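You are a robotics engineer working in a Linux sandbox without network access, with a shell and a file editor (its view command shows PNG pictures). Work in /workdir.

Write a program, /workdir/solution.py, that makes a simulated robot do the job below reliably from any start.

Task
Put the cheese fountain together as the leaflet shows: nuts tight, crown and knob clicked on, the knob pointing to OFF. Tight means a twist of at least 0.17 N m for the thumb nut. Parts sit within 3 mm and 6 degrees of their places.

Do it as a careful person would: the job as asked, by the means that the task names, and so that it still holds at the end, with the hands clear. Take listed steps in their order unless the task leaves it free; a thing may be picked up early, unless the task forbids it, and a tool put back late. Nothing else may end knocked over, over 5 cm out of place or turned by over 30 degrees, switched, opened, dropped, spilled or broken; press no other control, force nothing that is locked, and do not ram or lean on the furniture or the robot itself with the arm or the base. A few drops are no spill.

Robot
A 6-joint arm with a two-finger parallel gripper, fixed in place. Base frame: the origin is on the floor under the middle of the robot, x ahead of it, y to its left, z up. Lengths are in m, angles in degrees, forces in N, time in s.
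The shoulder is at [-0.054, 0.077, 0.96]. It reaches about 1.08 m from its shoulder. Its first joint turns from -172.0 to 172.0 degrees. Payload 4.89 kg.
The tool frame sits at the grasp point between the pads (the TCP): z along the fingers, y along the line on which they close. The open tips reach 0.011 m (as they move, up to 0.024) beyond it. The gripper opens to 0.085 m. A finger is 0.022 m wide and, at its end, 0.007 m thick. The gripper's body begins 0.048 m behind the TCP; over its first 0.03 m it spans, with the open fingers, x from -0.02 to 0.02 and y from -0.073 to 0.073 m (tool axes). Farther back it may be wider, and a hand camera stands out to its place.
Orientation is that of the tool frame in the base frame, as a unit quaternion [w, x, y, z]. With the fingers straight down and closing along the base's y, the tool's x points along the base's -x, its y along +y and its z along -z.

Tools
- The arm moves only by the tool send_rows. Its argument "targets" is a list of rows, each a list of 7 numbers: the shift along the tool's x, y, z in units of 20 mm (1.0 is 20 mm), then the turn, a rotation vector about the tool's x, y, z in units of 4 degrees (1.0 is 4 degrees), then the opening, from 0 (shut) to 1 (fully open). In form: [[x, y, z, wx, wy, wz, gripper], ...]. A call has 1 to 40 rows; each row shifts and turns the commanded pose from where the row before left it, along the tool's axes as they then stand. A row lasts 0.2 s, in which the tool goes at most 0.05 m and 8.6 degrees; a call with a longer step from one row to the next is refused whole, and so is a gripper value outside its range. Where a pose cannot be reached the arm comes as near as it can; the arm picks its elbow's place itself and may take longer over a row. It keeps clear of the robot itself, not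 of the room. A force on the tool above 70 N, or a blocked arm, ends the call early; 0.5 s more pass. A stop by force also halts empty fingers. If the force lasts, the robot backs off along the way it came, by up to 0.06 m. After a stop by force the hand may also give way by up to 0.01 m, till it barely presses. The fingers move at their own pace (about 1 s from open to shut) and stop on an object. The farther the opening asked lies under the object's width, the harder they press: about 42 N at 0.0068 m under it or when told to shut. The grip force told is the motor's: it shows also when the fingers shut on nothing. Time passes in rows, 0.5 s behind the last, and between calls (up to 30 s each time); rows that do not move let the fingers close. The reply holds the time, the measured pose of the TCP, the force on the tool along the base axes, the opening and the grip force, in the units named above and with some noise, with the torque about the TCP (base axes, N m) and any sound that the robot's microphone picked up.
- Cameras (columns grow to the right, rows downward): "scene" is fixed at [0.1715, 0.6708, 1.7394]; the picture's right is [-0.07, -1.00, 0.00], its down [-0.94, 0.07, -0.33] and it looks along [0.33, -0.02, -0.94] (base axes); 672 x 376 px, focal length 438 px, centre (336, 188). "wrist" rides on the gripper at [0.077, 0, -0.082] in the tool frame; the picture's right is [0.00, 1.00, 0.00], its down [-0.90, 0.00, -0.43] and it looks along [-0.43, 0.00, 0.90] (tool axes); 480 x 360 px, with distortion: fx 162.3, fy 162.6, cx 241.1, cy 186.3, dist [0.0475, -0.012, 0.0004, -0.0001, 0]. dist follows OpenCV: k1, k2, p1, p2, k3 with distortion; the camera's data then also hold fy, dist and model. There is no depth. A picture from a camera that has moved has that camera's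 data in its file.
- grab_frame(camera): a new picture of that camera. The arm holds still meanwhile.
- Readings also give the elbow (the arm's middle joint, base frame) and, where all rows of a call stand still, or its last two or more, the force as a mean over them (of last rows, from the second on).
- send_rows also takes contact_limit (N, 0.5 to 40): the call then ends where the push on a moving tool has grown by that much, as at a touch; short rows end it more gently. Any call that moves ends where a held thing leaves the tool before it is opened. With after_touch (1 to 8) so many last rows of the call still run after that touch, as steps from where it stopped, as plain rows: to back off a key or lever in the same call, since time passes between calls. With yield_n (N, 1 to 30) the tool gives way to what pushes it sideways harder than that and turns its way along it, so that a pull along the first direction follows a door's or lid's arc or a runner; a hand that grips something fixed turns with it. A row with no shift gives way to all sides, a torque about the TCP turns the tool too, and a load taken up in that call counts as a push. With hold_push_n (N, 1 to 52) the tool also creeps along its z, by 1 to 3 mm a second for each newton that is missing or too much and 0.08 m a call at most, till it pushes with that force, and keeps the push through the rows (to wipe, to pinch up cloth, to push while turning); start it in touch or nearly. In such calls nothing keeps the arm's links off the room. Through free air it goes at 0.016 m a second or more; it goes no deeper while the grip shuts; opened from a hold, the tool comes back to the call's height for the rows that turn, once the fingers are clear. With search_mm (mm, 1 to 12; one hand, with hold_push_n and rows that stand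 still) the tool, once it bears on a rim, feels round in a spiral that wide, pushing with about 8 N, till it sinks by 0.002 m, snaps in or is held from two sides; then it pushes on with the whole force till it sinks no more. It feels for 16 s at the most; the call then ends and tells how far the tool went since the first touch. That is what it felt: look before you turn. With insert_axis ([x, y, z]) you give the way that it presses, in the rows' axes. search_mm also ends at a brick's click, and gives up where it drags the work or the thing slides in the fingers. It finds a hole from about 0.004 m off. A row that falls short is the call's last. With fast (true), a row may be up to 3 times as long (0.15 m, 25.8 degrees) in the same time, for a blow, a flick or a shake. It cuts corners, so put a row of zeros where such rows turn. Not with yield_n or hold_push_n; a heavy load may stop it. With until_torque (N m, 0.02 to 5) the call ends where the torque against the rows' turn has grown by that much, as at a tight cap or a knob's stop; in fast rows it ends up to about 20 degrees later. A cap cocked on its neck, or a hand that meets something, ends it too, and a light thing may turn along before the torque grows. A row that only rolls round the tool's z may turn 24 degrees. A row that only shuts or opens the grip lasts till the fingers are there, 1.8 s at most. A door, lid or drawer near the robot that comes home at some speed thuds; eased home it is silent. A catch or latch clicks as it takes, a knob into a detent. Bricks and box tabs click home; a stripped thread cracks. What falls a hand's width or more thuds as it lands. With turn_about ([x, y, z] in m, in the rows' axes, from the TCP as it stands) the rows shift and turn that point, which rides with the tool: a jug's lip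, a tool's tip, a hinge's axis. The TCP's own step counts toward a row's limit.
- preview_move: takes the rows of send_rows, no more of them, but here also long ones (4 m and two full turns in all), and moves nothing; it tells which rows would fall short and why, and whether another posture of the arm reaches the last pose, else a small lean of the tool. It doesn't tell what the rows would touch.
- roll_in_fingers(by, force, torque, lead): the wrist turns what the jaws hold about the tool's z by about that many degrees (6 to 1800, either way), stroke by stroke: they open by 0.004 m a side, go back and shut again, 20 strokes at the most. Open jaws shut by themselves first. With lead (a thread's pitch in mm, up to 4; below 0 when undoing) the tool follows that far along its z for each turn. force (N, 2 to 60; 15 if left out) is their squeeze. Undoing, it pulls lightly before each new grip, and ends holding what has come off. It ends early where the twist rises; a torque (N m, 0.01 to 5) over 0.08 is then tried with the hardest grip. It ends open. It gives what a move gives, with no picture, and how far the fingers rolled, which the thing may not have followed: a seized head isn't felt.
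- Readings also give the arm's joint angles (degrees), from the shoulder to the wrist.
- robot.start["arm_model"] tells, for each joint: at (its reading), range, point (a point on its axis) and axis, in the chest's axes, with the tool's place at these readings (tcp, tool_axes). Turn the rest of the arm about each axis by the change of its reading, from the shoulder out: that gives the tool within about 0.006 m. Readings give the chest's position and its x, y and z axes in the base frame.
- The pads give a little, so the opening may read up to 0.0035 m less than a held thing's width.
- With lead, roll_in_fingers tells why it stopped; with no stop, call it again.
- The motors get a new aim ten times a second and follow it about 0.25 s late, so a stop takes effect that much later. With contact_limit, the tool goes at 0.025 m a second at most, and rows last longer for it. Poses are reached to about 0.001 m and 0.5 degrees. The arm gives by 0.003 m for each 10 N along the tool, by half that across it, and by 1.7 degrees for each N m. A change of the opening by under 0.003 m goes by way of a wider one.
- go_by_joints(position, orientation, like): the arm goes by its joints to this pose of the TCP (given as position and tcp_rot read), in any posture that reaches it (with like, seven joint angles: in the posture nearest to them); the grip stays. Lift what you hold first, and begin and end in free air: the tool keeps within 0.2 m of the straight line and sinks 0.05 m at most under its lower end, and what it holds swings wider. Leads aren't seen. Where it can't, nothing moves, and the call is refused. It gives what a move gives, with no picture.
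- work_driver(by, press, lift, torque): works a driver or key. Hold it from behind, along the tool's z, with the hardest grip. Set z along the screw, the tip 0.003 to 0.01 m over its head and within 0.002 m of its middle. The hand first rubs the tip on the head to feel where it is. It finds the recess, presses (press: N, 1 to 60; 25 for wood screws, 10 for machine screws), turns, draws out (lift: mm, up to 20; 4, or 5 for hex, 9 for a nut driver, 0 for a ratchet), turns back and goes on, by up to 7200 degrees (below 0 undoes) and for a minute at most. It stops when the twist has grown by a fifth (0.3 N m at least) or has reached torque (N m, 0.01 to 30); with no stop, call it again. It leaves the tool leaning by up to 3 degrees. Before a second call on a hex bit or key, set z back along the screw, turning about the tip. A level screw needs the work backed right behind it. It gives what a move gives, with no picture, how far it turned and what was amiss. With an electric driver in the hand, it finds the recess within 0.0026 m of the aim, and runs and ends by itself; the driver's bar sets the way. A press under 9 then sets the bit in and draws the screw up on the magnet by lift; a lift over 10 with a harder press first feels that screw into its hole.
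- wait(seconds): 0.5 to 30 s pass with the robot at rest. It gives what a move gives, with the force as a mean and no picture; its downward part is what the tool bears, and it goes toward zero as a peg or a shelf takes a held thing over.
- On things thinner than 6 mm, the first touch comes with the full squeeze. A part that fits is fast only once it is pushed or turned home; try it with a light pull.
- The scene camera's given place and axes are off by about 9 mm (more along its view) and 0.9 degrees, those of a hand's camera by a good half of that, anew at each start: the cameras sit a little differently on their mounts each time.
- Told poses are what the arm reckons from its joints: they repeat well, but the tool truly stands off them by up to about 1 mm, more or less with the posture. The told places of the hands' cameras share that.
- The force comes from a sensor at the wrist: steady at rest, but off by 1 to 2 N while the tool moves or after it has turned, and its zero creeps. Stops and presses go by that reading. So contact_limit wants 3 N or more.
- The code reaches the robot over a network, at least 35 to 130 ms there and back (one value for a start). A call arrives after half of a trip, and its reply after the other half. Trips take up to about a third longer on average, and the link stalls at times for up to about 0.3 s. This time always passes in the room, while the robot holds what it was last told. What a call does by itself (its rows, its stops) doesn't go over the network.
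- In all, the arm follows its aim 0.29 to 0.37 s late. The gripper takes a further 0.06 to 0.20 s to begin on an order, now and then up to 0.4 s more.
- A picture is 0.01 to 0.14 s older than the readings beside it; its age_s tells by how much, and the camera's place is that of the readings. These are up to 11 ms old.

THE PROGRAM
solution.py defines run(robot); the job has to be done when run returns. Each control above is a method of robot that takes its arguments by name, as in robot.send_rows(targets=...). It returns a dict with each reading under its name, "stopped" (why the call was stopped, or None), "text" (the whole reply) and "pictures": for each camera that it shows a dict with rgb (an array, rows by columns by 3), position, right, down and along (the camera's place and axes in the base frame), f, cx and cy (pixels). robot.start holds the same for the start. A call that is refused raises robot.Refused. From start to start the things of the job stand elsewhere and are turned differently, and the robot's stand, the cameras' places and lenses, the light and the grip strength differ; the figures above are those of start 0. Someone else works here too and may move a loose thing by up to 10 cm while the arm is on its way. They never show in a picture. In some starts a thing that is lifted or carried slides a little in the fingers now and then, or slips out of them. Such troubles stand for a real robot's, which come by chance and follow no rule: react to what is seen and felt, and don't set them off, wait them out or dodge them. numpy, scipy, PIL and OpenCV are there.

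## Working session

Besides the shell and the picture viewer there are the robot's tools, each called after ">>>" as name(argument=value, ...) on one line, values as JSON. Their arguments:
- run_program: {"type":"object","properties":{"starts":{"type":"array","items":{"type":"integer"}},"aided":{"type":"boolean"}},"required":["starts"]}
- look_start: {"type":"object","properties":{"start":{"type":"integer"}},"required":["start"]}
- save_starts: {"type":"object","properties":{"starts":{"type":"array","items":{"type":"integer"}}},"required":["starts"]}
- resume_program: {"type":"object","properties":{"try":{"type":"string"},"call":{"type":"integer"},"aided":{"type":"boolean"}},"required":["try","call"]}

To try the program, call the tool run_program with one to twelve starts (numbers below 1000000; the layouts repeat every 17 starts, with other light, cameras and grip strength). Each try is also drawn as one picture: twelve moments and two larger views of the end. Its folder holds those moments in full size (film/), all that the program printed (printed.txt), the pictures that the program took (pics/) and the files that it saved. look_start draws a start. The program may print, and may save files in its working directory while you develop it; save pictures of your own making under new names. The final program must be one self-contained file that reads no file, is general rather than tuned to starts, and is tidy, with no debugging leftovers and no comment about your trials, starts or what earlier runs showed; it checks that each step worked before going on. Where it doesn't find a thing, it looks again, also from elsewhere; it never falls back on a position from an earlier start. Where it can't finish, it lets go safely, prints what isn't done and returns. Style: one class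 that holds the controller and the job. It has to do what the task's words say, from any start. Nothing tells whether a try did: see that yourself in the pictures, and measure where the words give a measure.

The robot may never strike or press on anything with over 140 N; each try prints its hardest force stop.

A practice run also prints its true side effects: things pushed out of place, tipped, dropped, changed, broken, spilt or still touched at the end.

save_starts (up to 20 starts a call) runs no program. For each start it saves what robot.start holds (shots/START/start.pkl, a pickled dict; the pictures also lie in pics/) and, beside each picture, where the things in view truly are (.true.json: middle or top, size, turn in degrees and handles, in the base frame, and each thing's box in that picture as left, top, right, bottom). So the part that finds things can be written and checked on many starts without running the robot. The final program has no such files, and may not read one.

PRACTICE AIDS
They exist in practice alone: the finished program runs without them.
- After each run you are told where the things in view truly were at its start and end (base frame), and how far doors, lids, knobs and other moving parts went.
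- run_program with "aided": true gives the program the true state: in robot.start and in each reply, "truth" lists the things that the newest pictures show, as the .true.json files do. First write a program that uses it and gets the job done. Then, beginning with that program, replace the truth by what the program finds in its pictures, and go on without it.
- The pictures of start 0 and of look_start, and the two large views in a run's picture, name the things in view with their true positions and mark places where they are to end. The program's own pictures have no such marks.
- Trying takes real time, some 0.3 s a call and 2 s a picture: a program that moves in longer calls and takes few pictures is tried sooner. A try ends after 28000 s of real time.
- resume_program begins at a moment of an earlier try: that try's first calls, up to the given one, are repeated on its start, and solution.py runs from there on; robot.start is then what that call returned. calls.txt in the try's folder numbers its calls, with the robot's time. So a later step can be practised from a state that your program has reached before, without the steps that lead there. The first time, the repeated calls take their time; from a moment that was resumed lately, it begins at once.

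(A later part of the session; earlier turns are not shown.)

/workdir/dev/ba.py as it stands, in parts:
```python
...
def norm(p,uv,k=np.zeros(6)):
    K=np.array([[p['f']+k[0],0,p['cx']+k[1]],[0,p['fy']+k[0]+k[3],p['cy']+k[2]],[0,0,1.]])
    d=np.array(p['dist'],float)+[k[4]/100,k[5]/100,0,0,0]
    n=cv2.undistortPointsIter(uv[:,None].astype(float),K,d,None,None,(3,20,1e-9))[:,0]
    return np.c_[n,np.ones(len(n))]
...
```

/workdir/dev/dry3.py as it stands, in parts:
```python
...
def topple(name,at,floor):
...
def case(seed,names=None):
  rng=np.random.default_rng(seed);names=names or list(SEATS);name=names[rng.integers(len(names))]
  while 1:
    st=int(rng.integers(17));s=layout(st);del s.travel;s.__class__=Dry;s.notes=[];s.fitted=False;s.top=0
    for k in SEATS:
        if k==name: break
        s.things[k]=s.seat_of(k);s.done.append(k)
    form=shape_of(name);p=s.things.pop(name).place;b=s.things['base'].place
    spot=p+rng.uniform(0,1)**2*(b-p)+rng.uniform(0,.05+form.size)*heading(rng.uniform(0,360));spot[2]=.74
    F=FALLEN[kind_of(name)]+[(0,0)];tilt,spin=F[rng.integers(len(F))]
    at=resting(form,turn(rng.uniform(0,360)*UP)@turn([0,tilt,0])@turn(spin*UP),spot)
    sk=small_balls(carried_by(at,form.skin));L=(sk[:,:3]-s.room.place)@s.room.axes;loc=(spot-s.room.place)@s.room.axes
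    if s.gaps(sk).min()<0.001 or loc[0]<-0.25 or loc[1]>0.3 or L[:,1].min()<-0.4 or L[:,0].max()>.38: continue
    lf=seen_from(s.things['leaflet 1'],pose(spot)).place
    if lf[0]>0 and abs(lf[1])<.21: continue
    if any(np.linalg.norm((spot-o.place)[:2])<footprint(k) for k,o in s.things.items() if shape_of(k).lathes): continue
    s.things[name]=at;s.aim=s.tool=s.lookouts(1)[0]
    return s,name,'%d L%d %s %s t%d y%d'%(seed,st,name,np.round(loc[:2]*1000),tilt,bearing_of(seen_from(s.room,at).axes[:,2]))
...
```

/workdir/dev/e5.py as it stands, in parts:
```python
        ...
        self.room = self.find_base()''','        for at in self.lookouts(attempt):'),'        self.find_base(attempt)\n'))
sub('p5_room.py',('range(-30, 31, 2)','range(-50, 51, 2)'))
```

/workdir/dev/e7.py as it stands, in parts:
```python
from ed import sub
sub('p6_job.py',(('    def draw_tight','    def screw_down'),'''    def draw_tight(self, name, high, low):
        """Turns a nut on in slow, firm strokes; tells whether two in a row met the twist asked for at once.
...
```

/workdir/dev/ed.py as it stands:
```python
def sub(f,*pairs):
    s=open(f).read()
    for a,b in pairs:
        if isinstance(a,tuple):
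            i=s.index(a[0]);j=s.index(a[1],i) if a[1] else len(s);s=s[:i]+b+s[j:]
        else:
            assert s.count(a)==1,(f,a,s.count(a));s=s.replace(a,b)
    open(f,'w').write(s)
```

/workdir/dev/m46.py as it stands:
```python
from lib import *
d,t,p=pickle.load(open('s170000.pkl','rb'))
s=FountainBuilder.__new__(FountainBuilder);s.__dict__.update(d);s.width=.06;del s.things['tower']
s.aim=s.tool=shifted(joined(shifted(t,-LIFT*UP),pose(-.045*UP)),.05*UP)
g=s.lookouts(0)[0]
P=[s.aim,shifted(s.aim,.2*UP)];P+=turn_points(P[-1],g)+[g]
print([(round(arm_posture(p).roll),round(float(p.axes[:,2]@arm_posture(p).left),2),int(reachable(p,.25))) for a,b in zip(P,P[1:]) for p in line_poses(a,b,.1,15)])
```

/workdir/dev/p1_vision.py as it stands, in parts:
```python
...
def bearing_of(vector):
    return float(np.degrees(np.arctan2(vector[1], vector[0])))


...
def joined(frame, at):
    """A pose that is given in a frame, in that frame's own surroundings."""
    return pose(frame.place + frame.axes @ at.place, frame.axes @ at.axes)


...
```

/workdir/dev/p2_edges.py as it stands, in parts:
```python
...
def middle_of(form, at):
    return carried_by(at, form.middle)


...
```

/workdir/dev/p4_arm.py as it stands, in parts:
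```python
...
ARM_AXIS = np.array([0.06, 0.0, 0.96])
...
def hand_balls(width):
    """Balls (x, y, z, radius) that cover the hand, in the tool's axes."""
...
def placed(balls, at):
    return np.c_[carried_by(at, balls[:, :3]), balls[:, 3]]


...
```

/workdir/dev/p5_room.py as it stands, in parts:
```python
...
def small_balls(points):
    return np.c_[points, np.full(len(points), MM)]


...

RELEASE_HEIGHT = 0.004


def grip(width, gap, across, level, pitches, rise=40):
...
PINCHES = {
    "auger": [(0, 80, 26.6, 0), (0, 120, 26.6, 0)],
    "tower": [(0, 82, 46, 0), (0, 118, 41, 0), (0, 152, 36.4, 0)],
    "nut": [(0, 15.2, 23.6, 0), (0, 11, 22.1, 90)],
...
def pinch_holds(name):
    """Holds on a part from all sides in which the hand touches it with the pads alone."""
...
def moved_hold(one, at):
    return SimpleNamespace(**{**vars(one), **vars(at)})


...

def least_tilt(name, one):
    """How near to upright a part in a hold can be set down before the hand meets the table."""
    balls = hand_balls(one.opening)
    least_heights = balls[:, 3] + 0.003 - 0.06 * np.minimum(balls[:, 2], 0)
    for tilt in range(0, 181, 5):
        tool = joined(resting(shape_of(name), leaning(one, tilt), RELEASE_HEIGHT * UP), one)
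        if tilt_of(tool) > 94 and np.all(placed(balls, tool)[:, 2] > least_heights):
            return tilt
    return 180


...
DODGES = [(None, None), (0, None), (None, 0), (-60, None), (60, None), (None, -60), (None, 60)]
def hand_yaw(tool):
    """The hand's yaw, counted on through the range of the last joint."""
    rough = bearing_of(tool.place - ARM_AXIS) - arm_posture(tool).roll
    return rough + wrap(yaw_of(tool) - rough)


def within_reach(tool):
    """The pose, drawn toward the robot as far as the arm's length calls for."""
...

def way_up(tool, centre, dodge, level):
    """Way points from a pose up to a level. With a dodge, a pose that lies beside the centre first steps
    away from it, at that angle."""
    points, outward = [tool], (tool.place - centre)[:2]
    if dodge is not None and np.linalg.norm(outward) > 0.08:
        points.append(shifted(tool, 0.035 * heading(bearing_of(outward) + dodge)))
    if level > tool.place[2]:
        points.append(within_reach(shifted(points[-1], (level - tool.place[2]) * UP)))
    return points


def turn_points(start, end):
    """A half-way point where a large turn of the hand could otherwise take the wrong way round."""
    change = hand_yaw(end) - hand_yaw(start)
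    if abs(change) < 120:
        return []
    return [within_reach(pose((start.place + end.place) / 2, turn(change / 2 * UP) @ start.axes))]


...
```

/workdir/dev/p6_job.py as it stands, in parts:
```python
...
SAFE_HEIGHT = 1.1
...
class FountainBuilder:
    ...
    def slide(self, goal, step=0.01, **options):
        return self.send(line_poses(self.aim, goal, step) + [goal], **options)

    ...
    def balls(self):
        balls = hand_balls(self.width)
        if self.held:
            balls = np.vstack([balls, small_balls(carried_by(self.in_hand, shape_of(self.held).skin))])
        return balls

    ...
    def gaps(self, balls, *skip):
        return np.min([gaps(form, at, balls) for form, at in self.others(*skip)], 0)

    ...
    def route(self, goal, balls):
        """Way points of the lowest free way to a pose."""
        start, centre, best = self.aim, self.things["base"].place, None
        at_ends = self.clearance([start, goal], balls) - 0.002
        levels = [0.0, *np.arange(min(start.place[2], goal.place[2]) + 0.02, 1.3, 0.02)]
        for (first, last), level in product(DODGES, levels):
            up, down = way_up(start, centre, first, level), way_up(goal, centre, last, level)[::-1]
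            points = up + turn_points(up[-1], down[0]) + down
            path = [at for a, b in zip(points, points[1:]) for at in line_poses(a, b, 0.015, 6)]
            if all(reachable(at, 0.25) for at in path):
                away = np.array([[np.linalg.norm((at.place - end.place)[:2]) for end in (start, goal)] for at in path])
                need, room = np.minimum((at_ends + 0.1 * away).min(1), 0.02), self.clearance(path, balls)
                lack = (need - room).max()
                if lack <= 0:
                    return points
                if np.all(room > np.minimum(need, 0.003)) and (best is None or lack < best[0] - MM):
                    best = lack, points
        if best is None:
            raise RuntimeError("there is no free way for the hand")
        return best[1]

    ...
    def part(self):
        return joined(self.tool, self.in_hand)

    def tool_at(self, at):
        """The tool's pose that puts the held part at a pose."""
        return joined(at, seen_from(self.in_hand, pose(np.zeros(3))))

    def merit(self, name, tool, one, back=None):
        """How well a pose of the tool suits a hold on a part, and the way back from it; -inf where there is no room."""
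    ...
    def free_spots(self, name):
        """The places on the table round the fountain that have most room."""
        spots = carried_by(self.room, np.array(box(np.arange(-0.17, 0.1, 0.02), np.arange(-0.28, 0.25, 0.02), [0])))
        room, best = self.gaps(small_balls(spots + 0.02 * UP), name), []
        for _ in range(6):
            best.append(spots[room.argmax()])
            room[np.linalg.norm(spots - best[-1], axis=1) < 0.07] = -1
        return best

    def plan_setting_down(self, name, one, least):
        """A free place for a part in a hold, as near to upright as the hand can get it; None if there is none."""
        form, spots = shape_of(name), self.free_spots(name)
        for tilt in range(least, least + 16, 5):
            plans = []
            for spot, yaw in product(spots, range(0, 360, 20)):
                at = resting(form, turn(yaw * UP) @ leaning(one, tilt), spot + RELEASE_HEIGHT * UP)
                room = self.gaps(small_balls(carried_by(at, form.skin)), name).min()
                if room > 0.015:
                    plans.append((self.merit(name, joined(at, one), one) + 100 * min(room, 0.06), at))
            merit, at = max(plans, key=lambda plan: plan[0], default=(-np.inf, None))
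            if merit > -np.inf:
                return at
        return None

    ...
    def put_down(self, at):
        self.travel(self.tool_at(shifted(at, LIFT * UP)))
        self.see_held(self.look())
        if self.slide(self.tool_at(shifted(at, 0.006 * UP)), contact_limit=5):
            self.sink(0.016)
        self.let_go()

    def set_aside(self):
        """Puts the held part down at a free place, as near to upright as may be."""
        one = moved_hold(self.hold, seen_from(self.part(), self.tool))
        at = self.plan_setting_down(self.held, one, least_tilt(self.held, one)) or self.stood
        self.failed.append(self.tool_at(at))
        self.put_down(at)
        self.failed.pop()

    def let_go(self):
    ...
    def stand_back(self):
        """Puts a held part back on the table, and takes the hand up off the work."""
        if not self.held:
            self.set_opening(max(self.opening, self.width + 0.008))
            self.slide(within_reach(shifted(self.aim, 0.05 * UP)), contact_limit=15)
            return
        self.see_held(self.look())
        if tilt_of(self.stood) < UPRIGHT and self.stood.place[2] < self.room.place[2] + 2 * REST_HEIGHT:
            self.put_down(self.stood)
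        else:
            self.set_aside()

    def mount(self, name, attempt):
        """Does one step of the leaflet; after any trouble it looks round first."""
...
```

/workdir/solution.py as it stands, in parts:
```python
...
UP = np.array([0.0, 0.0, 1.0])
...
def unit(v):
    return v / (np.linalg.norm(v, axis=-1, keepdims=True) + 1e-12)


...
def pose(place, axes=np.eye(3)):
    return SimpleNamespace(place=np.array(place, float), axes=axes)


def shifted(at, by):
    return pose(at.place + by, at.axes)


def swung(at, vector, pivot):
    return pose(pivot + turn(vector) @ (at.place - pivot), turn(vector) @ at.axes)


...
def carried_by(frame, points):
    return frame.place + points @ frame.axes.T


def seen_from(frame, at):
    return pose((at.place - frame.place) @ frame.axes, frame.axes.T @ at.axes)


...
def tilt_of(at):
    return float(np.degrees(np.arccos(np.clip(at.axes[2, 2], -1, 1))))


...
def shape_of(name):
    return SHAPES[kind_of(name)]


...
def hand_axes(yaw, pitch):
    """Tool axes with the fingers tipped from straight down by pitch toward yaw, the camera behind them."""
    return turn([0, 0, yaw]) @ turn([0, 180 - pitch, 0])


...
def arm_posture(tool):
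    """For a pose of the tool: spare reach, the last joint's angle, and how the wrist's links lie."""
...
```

```bash
cd /workdir/dev; sed -n 90,100p ../solution.py; sed -n 166,190p ../solution.py; cat > e8.py <<'E'
from ed import sub
sub('p5_room.py',
('''def turn_points(start, end):''','''def hanging(tool):
    """The pose at the same place with the fingers straight down and the last joint about as it is."""
    arm = arm_posture(pose(tool.place, hand_axes(0, 0)))
    return within_reach(pose(tool.place, hand_axes(arm.roll - np.clip(arm_posture(tool).roll, -155, 155), 0)))


def turn_points(start, end):'''),
('''def way_up(tool, centre, dodge, level):
    """Way points from a pose up to a level. With a dodge, a pose that lies beside the centre first steps
    away from it, at that angle."""''','''def way_up(tool, centre, dodge, level, hang):
    """Way points from a pose up to a level, where the hand may be let hang. With a dodge, a pose that lies
    beside the centre first steps away from it, at that angle."""'''),
('''        points.append(within_reach(shifted(points[-1], (level - tool.place[2]) * UP)))
    return points
''','''        points.append(within_reach(shifted(points[-1], (level - tool.place[2]) * UP)))
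    if hang:
        points.append(hanging(points[-1]))
    return points
'''))
sub('p6_job.py',
('''        """Way points of the lowest free way to a pose."""''','''        """Way points of the lowest free way to a pose. A hand that cannot swing round as it leans is let hang first."""'''),
('''        for (first, last), level in product(DODGES, levels):
            up, down = way_up(start, centre, first, level), way_up(goal, centre, last, level)[::-1]''',
'''        for hang, (first, last), level in product((False, True), DODGES, levels):
            up, down = way_up(start, centre, first, level, hang), way_up(goal, centre, last, level, hang)[::-1]'''),
('''            self.slide(within_reach(shifted(self.aim, 0.05 * UP)), contact_limit=15)''',
'''            rise = np.clip(SAFE_HEIGHT - self.aim.place[2], 0, 0.05)
            self.slide(within_reach(shifted(self.aim, rise * UP)), contact_limit=15)'''))
E
python3 e8.py; cat >> m46.py <<'E'
P=s.route(g,s.balls());print([(p.place,round(tilt_of(p)),round(hand_yaw(p)),round(arm_posture(p).roll)) for p in P])
E
python3 m46.py | tail -1; export OMP_NUM_THREADS=1 OPENBLAS_NUM_THREADS=1; (python3 dry3.py 37, 100 & python3 dry3.py 1030,1036,1038 100 tower,auger; wait)
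```

```text
                turn(unit(swing) * min(np.linalg.norm(swing), angle)) @ goal.axes)


def tilt_of(at):
    return float(np.degrees(np.arccos(np.clip(at.axes[2, 2], -1, 1))))


def yaw_of(at):
    return bearing_of(at.axes[:, 1]) - 90


def shape(*lathes, lines=(), block=()):
    """A thing made of turned bodies, straight edges (chains of corners) and a convex block (its corners).

    All is given in mm, from the middle of the foot. The skin is a set of points all over the surface,
    put together from one piece for each body and one for the straight edges.
    """
    lines = np.reshape([pair for corners in lines for pair in zip(corners, corners[1:])], (-1, 2, 3)) * MM
    pieces = [np.vstack([spaced(start, end, 0.012) for start, end in lines])] if len(lines) else []
    for body in lathes:
        levels = np.vstack([spaced(*wall, 0.02) for wall in zip(body.profile, body.profile[1:])] + [body.profile[-1]])
        pieces.append(np.vstack([body.at + radius * spokes(min(24, 4 + int(radius / 0.0015))) + height * UP
                                 for radius, height in levels]))
    skin = np.vstack(pieces)
    middle = (skin.min(0) + skin.max(0)) / 2
    return SimpleNamespace(lathes=lathes, lines=lines, pieces=pieces, skin=skin, middle=middle,
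                           size=np.linalg.norm(skin - middle, axis=1).max(),
                           faces=ConvexHull(np.array(block) * MM).equations if block else np.zeros((0, 4)))


def middle_of(form, at):
    return carried_by(at, form.middle)


def lowest(form, at):
    return carried_by(at, form.skin)[:, 2].min()
[(array([0.18, 0.74, 0.91]), 109, 224, -166), (array([0.18, 0.74, 0.91]), 180, 226, -155), (array([0.29, 0.7 , 0.99]), 180, 135, -74), (array([0.4 , 0.67, 1.08]), 180, 45, 8), (array([0.4 , 0.67, 1.08]), 175, 45, 8)]
ok   1030 L16 tower [ 112. -237.] t107 y148 107>5>0 7s
ok   37 L11 tower [  65. -128.] t93 y117 93>15>0 8s
ok   1036 L16 tower [  31. -126.] t107 y-173 107>10>0 9s
ok   1038 L9 tower [  44. -235.] t93 y167 93>10>0 5s
```

```bash
cd /workdir/dev; sed -n 26,28p ../solution.py; grep -n "^FALLEN\|^def resting\|^def ways_to_lie\|^PINCHES\|^RELEASE_HEIGHT" p[0-9]_*.py; cat > e9.py <<'E'
from ed import sub
sub('p5_room.py',
('''RELEASE_HEIGHT = 0.004
''','''RELEASE_HEIGHT = 0.004
STEEPEST_LEANS = {"auger": 5, "tower": 20}  # from which these tall parts still come to stand
'''),
('''    "auger": [(0, 80, 26.6, 0), (0, 120, 26.6, 0)],
    "tower": [(0, 82, 46, 0), (0, 118, 41, 0), (0, 152, 36.4, 0)],''',
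'''    "auger": [(0, 13, 27.4, 0), (0, 50, 26.6, 0), (0, 80, 26.6, 0), (0, 120, 26.6, 0), (0, 136, 26.6, 0)],
    "tower": [(0, 45, 51, 0), (0, 82, 46, 0), (0, 118, 41, 0), (0, 152, 36.4, 0)],'''),
('''def least_tilt(name, one):''','''def safe_tilts(name):
    """The tilts at which a part may be let go. A tall one that cannot be stood up is laid flat, not left to topple."""
    return [tilt for tilt in range(0, 181, 5) if not STEEPEST_LEANS.get(name, 90) < tilt < 90]


def come_to_rest(form, at):
    """Where a shape ends that is let go leaning: unless it nearly lies, it tips upright about its lowest point."""
    skin = carried_by(at, form.skin)
    swing = tilt_of(at) * (tilt_of(at) < 62) * unit(np.cross(at.axes[:, 2], UP))
    return swung(at, swing, skin[skin[:, 2].argmin()])


def least_tilt(name, one):'''),
('''    for tilt in range(0, 181, 5):
        tool = joined''','''    for tilt in safe_tilts(name):
        tool = joined'''))
sub('p6_job.py',
('''        for tilt in range(least, least + 16, 5):''','''        for tilt in [tilt for tilt in safe_tilts(name) if least <= tilt <= least + 15]:'''),
('''                room = self.gaps(small_balls(carried_by(at, form.skin)), name).min()
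''','''                skin = np.vstack([carried_by(at, form.skin), carried_by(come_to_rest(form, at), form.skin)])
                room = self.gaps(small_balls(skin), name).min()
'''),
('''        one = moved_hold(self.hold, seen_from(self.part(), self.tool))
        at = self.plan_setting_down(self.held, one, least_tilt(self.held, one)) or self.stood
        self.failed.append(self.tool_at(at))
        self.put_down(at)
        self.failed.pop()
''','''        name, one = self.held, moved_hold(self.hold, seen_from(self.part(), self.tool))
        least = least_tilt(name, one)
        at = self.plan_setting_down(name, one, least) or self.plan_setting_down(name, one, 90) or self.stood
        self.failed.append(self.tool_at(at))
        self.put_down(at)
        self.failed.pop()
        self.things[name] = come_to_rest(shape_of(name), self.things[name])
'''))
E
python3 e9.py; sed -i 's/F=FALLEN\[kind_of(name)\]+\[(0,0)\];/F=FALLEN[kind_of(name)]+[(0,0)]*(seed<2000);/' dry3.py
export OMP_NUM_THREADS=1 OPENBLAS_NUM_THREADS=1; (python3 dry3.py 1,6,9 100 > /tmp/a.txt; python3 dry3.py 1013,1032,1070,1094,1041 200 tower,auger >> /tmp/a.txt ) & python3 dry3.py 1001,1021,1035,1081,1082,1083 200 tower,auger > /tmp/b.txt; wait; cat /tmp/a.txt /tmp/b.txt | cut -c1-250
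```

```text
def unit(v):
    return v / (np.linalg.norm(v, axis=-1, keepdims=True) + 1e-12)

p3_parts.py:86:FALLEN = {
p3_parts.py:126:def resting(form, axes, spot):
p3_parts.py:131:def ways_to_lie(name):
p5_room.py:37:RELEASE_HEIGHT = 0.004
p5_room.py:61:PINCHES = {
FAIL 1 L4 large tier [ 94. 141.] t0 y0 [has no room to take it@fetch] 3s
ok   6 L9 large tier [ 61. 236.] t180 y-177 180>55>0 8s
ok   9 L14 large tier [-12. 161.] t180 y-75 180>55>0 11s
ok   1013 L13 tower [  90. -120.] t107 y41 107>90>92 92>20>0 13s
ok   1032 L16 tower [ 211. -234.] t107 y-13 107>90>108 108>20>0 10s
ok   1070 L13 tower [ 216. -180.] t107 y-10 107>90>92 92>20>0 8s
ok   1094 L13 auger [  -2. -169.] t90 y-90 90>0>0 5s
ok   1041 L4 auger [ -55. -132.] t90 y102 90>5>0 11s
FAIL 1001 L3 auger [117. -25.] t90 y91 [ free way for the hand@fetch/set_aside/put_down] 90>90>90 90>90>90 90>90>90 90>90>90 90>90>90 90>90>90 [d on it suits its seat@fetch] 90>90>90 90>90>90 90>90>90 90>90>90 90>90>90 [d on it suits its seat@fetch] 
FAIL 1021 L6 tower [ 270. -222.] t0 y0 [has no room to take it@fetch] 3s
FAIL 1035 L11 tower [ 271. -211.] t107 y15 [has no room to take it@fetch] 2s
ok   1081 L15 auger [ -19. -110.] t90 y171 90>0>0 5s
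ok   1082 L5 auger [ -32. -115.] t90 y-12 90>95>90 90>0>0 26s
ok   1083 L0 auger [  -1. -122.] t90 y167 90>0>0 8s
```

```bash
cd /workdir/dev; cat > m47.py <<'E'
from dry3 import *
class D2(Dry):
    def plan_righting(s,name,gain):
        one=super().plan_righting(name,gain);at=s.things[name]
        print(gain,np.round(seen_from(s.room,pose(middle_of(shape_of(name),at))).place*1000),round(bearing_of(seen_from(s.room,at).axes[:,2])),one and (carried_by(one,one.pads)[2].round(3),round(tilt_of(joined(at,one))),least_tilt(name,one)),flush=True);return one
s,name,text=case(int(sys.argv[1]),sys.argv[2].split(',') if len(sys.argv)>2 else None);s.__class__=D2;print(text)
for a in (1,2):
    try: s.mount(name,a);break
    except RuntimeError as e: print(e)
E
export OMP_NUM_THREADS=1 OPENBLAS_NUM_THREADS=1; timeout 60 python3 m47.py 1001 tower,auger & timeout 300 python3 dry3.py 2000 200 tower > /tmp/b.txt 2>&1 & sleep 62; timeout 200 python3 dry3.py 3000 140 auger > /tmp/a.txt 2>&1; wait; cat /tmp/a.txt /tmp/b.txt | cut -c1-220
```

```text
1001 L3 auger [117. -25.] t90 y91
45 [117. -25.  14.] 92 None
-15 [117. -25.  14.] 92 (np.float64(0.013), 153, 90)
there is no free way for the hand
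45 [  50. -280.   14.] -9 None
-15 [  50. -280.   14.] -9 (np.float64(0.08), 174, 90)
45 [  50. -280.   14.] -9 None
-15 [  50. -280.   14.] -9 (np.float64(0.08), 174, 90)
45 [  50. -280.   14.] -9 None
-15 [  50. -280.   14.] -9 (np.float64(0.08), 174, 90)
45 [  50. -280.   14.] -9 None
-15 [  50. -280.   14.] -9 (np.float64(0.08), 174, 90)
45 [  50. -280.   14.] -9 None
ok   3000 L4 auger [ -35. -223.] t90 y-89 90>0>0 4s
ok   3001 L1 auger [  96. -145.] t90 y55 90>5>0 3s
ok   3002 L7 auger [ -14. -108.] t90 y12 90>90>90 90>0>0 12s
ok   3003 L14 auger [-146.  -83.] t90 y-26 90>0>0 5s
ok   3004 L8 auger [  70. -287.] t90 y15 90>90>90 90>5>0 12s
ok   3005 L4 auger [-113. -117.] t90 y54 90>5>0 6s
ok   3006 L6 auger [ -77. -209.] t90 y-165 90>0>0 4s
ok   3007 L4 auger [-135. -185.] t90 y-178 90>5>0 4s
ok   3008 L10 auger [  69. -170.] t90 y97 90>0>0 4s
ok   3009 L13 auger [  28. -273.] t90 y-92 90>0>0 4s
ok   3010 L5 auger [ -23. -218.] t90 y63 90>0>0 4s
ok   3011 L7 auger [  67. -255.] t90 y-95 90>0>0 4s
ok   3012 L4 auger [ -98. -164.] t90 y-8 90>5>0 3s
ok   3013 L7 auger [   4. -186.] t90 y155 90>0>0 5s
ok   3014 L10 auger [ 112. -110.] t90 y58 90>90>90 90>0>0 26s
ok   3015 L13 auger [  10. -133.] t90 y-178 90>0>0 4s
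ok   3016 L6 auger [   4. -171.] t90 y55 90>0>0 4s
ok   3017 L8 auger [ -92. -248.] t90 y122 90>0>0 4s
ok   3018 L9 auger [ -23. -114.] t90 y2 90>90>90 90>0>0 27s
ok   3019 L8 auger [ -74. -133.] t90 y-76 90>0>0 5s
ok   2000 L4 tower [  69. -125.] t107 y-172 107>5>0 8s
ok   2001 L12 tower [ -20. -158.] t107 y127 107>15>0 10s
ok   2002 L1 tower [ 153. -212.] t93 y82 93>5>0 5s
FAIL 2003 L6 tower [  84. -231.] t107 y-26 [has no room to take it@fetch] 23s
ok   2004 L12 tower [ -11. -240.] t107 y152 107>15>0 7s
ok   2005 L6 tower [  90. -128.] t107 y-175 107>10>0 15s
ok   2006 L2 tower [ 110. -111.] t107 y61 107>90>108 108>5>0 13s
ok   2007 L14 tower [  42. -129.] t93 y-136 93>0>0 10s
ok   2008 L5 tower [ 276. -207.] t107 y167 107>0>0 4s
ok   2009 L1 tower [ 118. -154.] t107 y-50 107>10>0 6s
ok   2010 L2 tower [ 132. -265.] t93 y-9 93>105>92HIT 92>20>0 8s
ok   2011 L4 tower [  88. -195.] t93 y-112 93>0>0 7s
ok   2012 L12 tower [ 188. -214.] t107 y-162 107>10>0 7s
ok   2013 L8 tower [ 133. -244.] t93 y-103 93>15>0 4s
ok   2014 L6 tower [  83. -241.] t93 y100 93>5>0 5s
ok   2015 L5 tower [ 169. -181.] t107 y18 107>90>108HIT 108>0>0 15s
ok   2016 L1 tower [ 139. -159.] t93 y-32 93>15>0 6s
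ok   2017 L15 tower [ 135. -123.] t107 y154 107>10>0 9s
ok   2018 L4 tower [  19. -113.] t93 y28 93>90>92 92>0>0 31s
ok   2019 L15 tower [ -20. -125.] t107 y154 107>0>0 11s
```

```bash
cd /workdir/dev; cat > e10.py <<'E'
from ed import sub
sub('p6_job.py',
('''        """A free place for a part in a hold, as near to upright as the hand can get it; None if there is none."""''',
'''        """A free place for a part in a hold, as near to upright as the hand can get it; None if there is none.

        A part that is laid flat is best left with its top toward the robot, from where the hand can stand it up.
        """'''),
('''                    plans.append((self.merit(name, joined(at, one), one) + 100 * min(room, 0.06), at))''',
'''                    away = (tilt >= 90) * at.axes[:, 2] @ unit(spot - ARM_AXIS)
                    plans.append((self.merit(name, joined(at, one), one) + 100 * min(room, 0.06) - 8 * away, at))'''))
E
python3 e10.py; cat > m48.py <<'E'
from dry3 import *
s,name,text=case(int(sys.argv[1]),sys.argv[2].split(','));print(text,s.room.place)
at=s.things[name];level=bearing_of(at.axes[2]);plans=[];R=0
for pinch in pinch_holds(name):
    least, balls = least_tilt(name, pinch), hand_balls(pinch.opening)
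    for yaw in range(0,360,12):
        one = moved_hold(pinch, swung(pinch, (level + yaw) * UP, np.zeros(3)));tool=joined(at,one)
        if tilt_of(tool) > 110 and (placed(balls, tool)[:, 2] - balls[:, 3]).min() > .74:
            m=s.merit(name,tool,one)
            if m>-np.inf: plans.append((round(m,1),least,round(carried_by(one,one.pads)[2],3),round(tilt_of(tool)),round(tilt_of(one)),yaw))
print(len(plans));print(*sorted(plans)[::-1][:400:12],sep='\n')
E
export OMP_NUM_THREADS=1 OPENBLAS_NUM_THREADS=1; timeout 100 python3 m47.py 1001 tower,auger > /tmp/a.txt & python3 m48.py 2003 tower | sed 's/np.float64//g'; wait; cat /tmp/a.txt
```

```text
2003 L6 tower [  84. -231.] t107 y-26 [0.48 0.76 0.74]
472
(-0.1, 95, (0.118), 136, 30, 168)
(-0.1, 90, (0.082), 143, 42, 156)
(-0.2, 90, (0.118), 167, 60, 180)
(-0.2, 90, (0.082), 167, 60, 180)
(-0.2, 90, (0.082), 147, 42, 168)
(-0.2, 90, (0.045), 167, 66, 168)
(-0.2, 90, (0.045), 158, 54, 168)
(-0.3, 90, (0.082), 157, 72, 204)
(-0.3, 90, (0.082), 147, 42, 192)
(-0.3, 90, (0.045), 167, 66, 192)
(-0.3, 90, (0.045), 156, 78, 204)
(-0.3, 90, (0.045), 151, 54, 204)
(-0.4, 90, (0.082), 145, 60, 216)
(-0.4, 90, (0.045), 146, 66, 216)
(-0.4, 90, (0.045), 141, 90, 216)
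((-0.9), 90, (0.152), 163, 60, 192)
((-1.6), 90, (0.045), 135, 66, 228)
((-1.8), 90, (0.118), 145, 60, 216)
((-3.7), 90, (0.082), 134, 60, 228)
(-5.5, 90, (0.045), 146, 66, 36)
(-5.5, 15, (0.045), 143, 84, 36)
(-5.6, 20, (0.082), 145, 78, 36)
(-5.8, 90, (0.045), 151, 54, 24)
(-5.9, 90, (0.082), 148, 48, 24)
(-6.0, 90, (0.118), 151, 54, 24)
(-6.1, 90, (0.045), 167, 78, 12)
((-6.1), 90, (0.045), 134, 60, 48)
(-6.2, 90, (0.082), 153, 48, 12)
(-6.3, 90, (0.118), 163, 60, 12)
(-6.4, 90, (0.045), 175, 78, 0)
(-6.5, 90, (0.082), 167, 60, 0)
(-6.6, 90, (0.118), 155, 48, 0)
(-6.7, 90, (0.045), 167, 66, 348)
(-6.8, 90, (0.082), 163, 60, 348)
1001 L3 auger [117. -25.] t90 y91
45 [117. -25.  14.] 92 None
-15 [117. -25.  14.] 92 (np.float64(0.013), 153, 90)
there is no free way for the hand
45 [  50. -280.   14.] -9 None
-15 [  50. -280.   14.] -9 (np.float64(0.08), 174, 90)
45 [  50. -280.   14.] -169 (np.float64(0.08), 156, 0)
```

```bash
cd /workdir/dev; cat > m49.py <<'E'
from dry3 import *
s,name,text=case(2003,['tower'])
for n,a in s.things.items(): print(n,np.round(seen_from(s.room,a).place[:2]*1000),end='; ')
print()
for p in s.free_spots(name): print(np.round((p-s.room.place)@s.room.axes*1000),s.gaps(small_balls(p[None]+.02*UP),name)*1000)
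E
python3 m49.py; cat > e11.py <<'E'
from ed import sub
sub('p6_job.py',
('''        for _ in range(6):
            best.append(spots[room.argmax()])
            room[np.linalg.norm(spots - best[-1], axis=1) < 0.07] = -1''','''        for _ in range(12):
            best.append(spots[room.argmax()])
            room[np.linalg.norm(spots - best[-1], axis=1) < 0.045] = -1'''),
('''                if room > 0.015:
                    away''','''                if room > 0.008:
                    away'''),
('''                    plans.append((self.merit(name, joined(at, one), one) + 100 * min(room, 0.06) - 8 * away, at))''',
 '''                    plans.append((self.merit(name, joined(at, one), one) + 5 * np.log(min(room, 0.06)) - 5 * away, at))'''))
E
python3 e11.py; export OMP_NUM_THREADS=1 OPENBLAS_NUM_THREADS=1; timeout 400 python3 dry3.py 2000 270 tower > /tmp/b.txt 2>&1 &  timeout 400 python3 dry3.py 4000 270 "nut 1,nut 2,large tier,medium tier,small tier,crown,bearing,knob" > /tmp/a.txt 2>&1; wait; cat /tmp/a.txt /tmp/b.txt | cut -c1-220
```

```text
base [12.  5.]; rest [  -3. -265.]; auger [12.  5.]; large tier [ 70. 237.]; medium tier [-176.  229.]; small tier [-186.  108.]; bearing [-145. -157.]; nut 1 [-54. 219.]; nut 2 [-215. -117.]; crown [ -71. -151.]; knob [-119. -268.]; cup 0 [-183. -350.]; cup 1 [ -97. -355.]; cup 2 [  -6. -347.]; cup 3 [  83. -352.]; leaflet 1 [205.  85.]; leaflet 2 [ 140. -530.]; tower [  12. -195.]; 
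[  50. -160.    0.] [83.38]
[  90. -220.    0.] [70.8]
[-70. 140.   0.] [63.22]
[ 90. 120.   0.] [53.19]
[-170. -220.    0.] [50.37]
[-10. -20.   0.] [49.64]
ok   4000 L7 bearing [-173. -143.] t113 y120 113>5>0 3s
ok   4001 L0 knob [-198.  -61.] t90 y-63 90>0>0 3s
ok   4002 L0 nut 1 [-109.  -67.] t180 y147 180>70>59 0>0>0 13s
ok   4003 L1 nut 2 [-214.  -65.] t56 y127 56>0>0 4s
ok   4004 L13 bearing [ -23. -126.] t180 y125 180>65>56 12s
ok   4005 L15 knob [-145. -191.] t90 y73 90>5>0 12s
ok   4006 L7 nut 2 [ -18. -106.] t56 y67 56>15>0 5s
ok   4007 L3 crown [ -42. -159.] t77 y12 77>15>0 4s
ok   4008 L5 small tier [-166.   70.] t118 y-9 118>35>0 6s
ok   4009 L5 bearing [ -77. -205.] t180 y-162 180>65>59 7s
ok   4010 L3 medium tier [-137.  161.] t128 y-136 128>20>0 16s
ok   4011 L12 medium tier [-212.  252.] t180 y-113 180>45>0 9s
ok   4012 L14 knob [-129. -168.] t180 y-122 180>70>89 89>0>0 9s
ok   4013 L7 medium tier [-177.  224.] t128 y-23 128>35>0 14s
ok   4014 L10 nut 1 [  50. -159.] t56 y-93 56>0>0 3s
ok   4015 L15 medium tier [-127.  193.] t128 y30 128>40>0 7s
ok   4016 L5 small tier [-156.  102.] t118 y-108 118>15>0 7s
ok   4017 L4 knob [-219.   33.] t90 y94 90>0>0 5s
ok   4018 L7 bearing [-51. -91.] t113 y80 113>65>59 6s
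ok   4019 L7 crown [ -53. -125.] t77 y-149 77>0>0 5s
ok   4020 L15 large tier [ 69. 191.] t135 y-7 135>60>0 8s
ok   4021 L10 bearing [-211.  -55.] t113 y-121 113>5>0 3s
ok   4022 L15 nut 2 [-157. -144.] t56 y-23 56>0>0 3s
ok   4023 L3 medium tier [-116.  251.] t128 y-97 128>20>0 15s
ok   4024 L8 nut 1 [-175.   21.] t56 y-20 56>5>0 3s
ok   4025 L6 small tier [-181.  156.] t180 y53 180>60>0 10s
ok   4026 L3 medium tier [-145.  251.] t128 y105 128>50>0 7s
ok   4027 L11 crown [-139. -212.] t77 y137 77>0>0 4s
ok   4028 L2 nut 2 [-126. -175.] t56 y-9 56>0>0 3s
ok   4029 L13 bearing [-124. -240.] t113 y141 113>10>0 3s
ok   4030 L2 large tier [ 29. 287.] t135 y-4 135>60>0 6s
ok   4031 L14 nut 1 [-200.  -30.] t90 y54 90>5>0 4s
ok   4032 L6 large tier [ 80. 198.] t135 y175 135>25>0 9s
ok   4033 L10 nut 1 [  28. -168.] t90 y-41 90>15>0 3s
ok   4034 L8 small tier [-108.  115.] t180 y-80 180>55>0 11s
ok   4035 L6 nut 2 [-97. -51.] t90 y-116 90>0>0 3s
ok   4036 L2 knob [-168. -132.] t180 y168 180>70>89 89>0>0 8s
ok   4037 L13 nut 1 [-219.  -27.] t56 y-17 56>0>0 4s
ok   4038 L3 knob [-128. -235.] t180 y-61 180>70>89 89>0>0 15s
ok   2000 L4 tower [  69. -125.] t107 y-172 107>5>0 9s
ok   2001 L12 tower [ -20. -158.] t107 y127 107>10>0 12s
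ok   2002 L1 tower [ 153. -212.] t93 y82 93>0>0 5s
ok   2003 L6 tower [  84. -231.] t107 y-26 107>20>0 4s
ok   2004 L12 tower [ -11. -240.] t107 y152 107>5>0 16s
ok   2005 L6 tower [  90. -128.] t107 y-175 107>15>0 11s
ok   2006 L2 tower [ 110. -111.] t107 y61 107>90>108 108>0>0 15s
ok   2007 L14 tower [  42. -129.] t93 y-136 93>0>0 10s
ok   2008 L5 tower [ 276. -207.] t107 y167 107>0>0 4s
ok   2009 L1 tower [ 118. -154.] t107 y-50 107>5>0 7s
ok   2010 L2 tower [ 132. -265.] t93 y-9 93>90>92 92>0>0 11s
ok   2011 L4 tower [  88. -195.] t93 y-112 93>0>0 8s
ok   2012 L12 tower [ 188. -214.] t107 y-162 107>5>0 17s
ok   2013 L8 tower [ 133. -244.] t93 y-103 93>5>0 6s
ok   2014 L6 tower [  83. -241.] t93 y100 93>0>0 14s
ok   2015 L5 tower [ 169. -181.] t107 y18 107>90>108 108>10>0 18s
ok   2016 L1 tower [ 139. -159.] t93 y-32 93>15>0 7s
ok   2017 L15 tower [ 135. -123.] t107 y154 107>10>0 11s
ok   2018 L4 tower [  19. -113.] t93 y28 93>90>92 92>0>0 15s
ok   2019 L15 tower [ -20. -125.] t107 y154 107>0>0 11s
ok   2020 L13 tower [ 121. -211.] t107 y-133 107>10>0 10s
ok   2021 L15 tower [  51. -187.] t93 y74 93>10>0 11s
ok   2022 L12 tower [ 232. -263.] t93 y-166 93>0>0 5s
ok   2023 L8 tower [ 115. -203.] t93 y-153 93>0>0 5s
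ok   2024 L1 tower [ 168. -177.] t93 y16 93>15>0 17s
ok   2025 L2 tower [ 110. -248.] t93 y-5 93>90>92 92>0>0 13s
```

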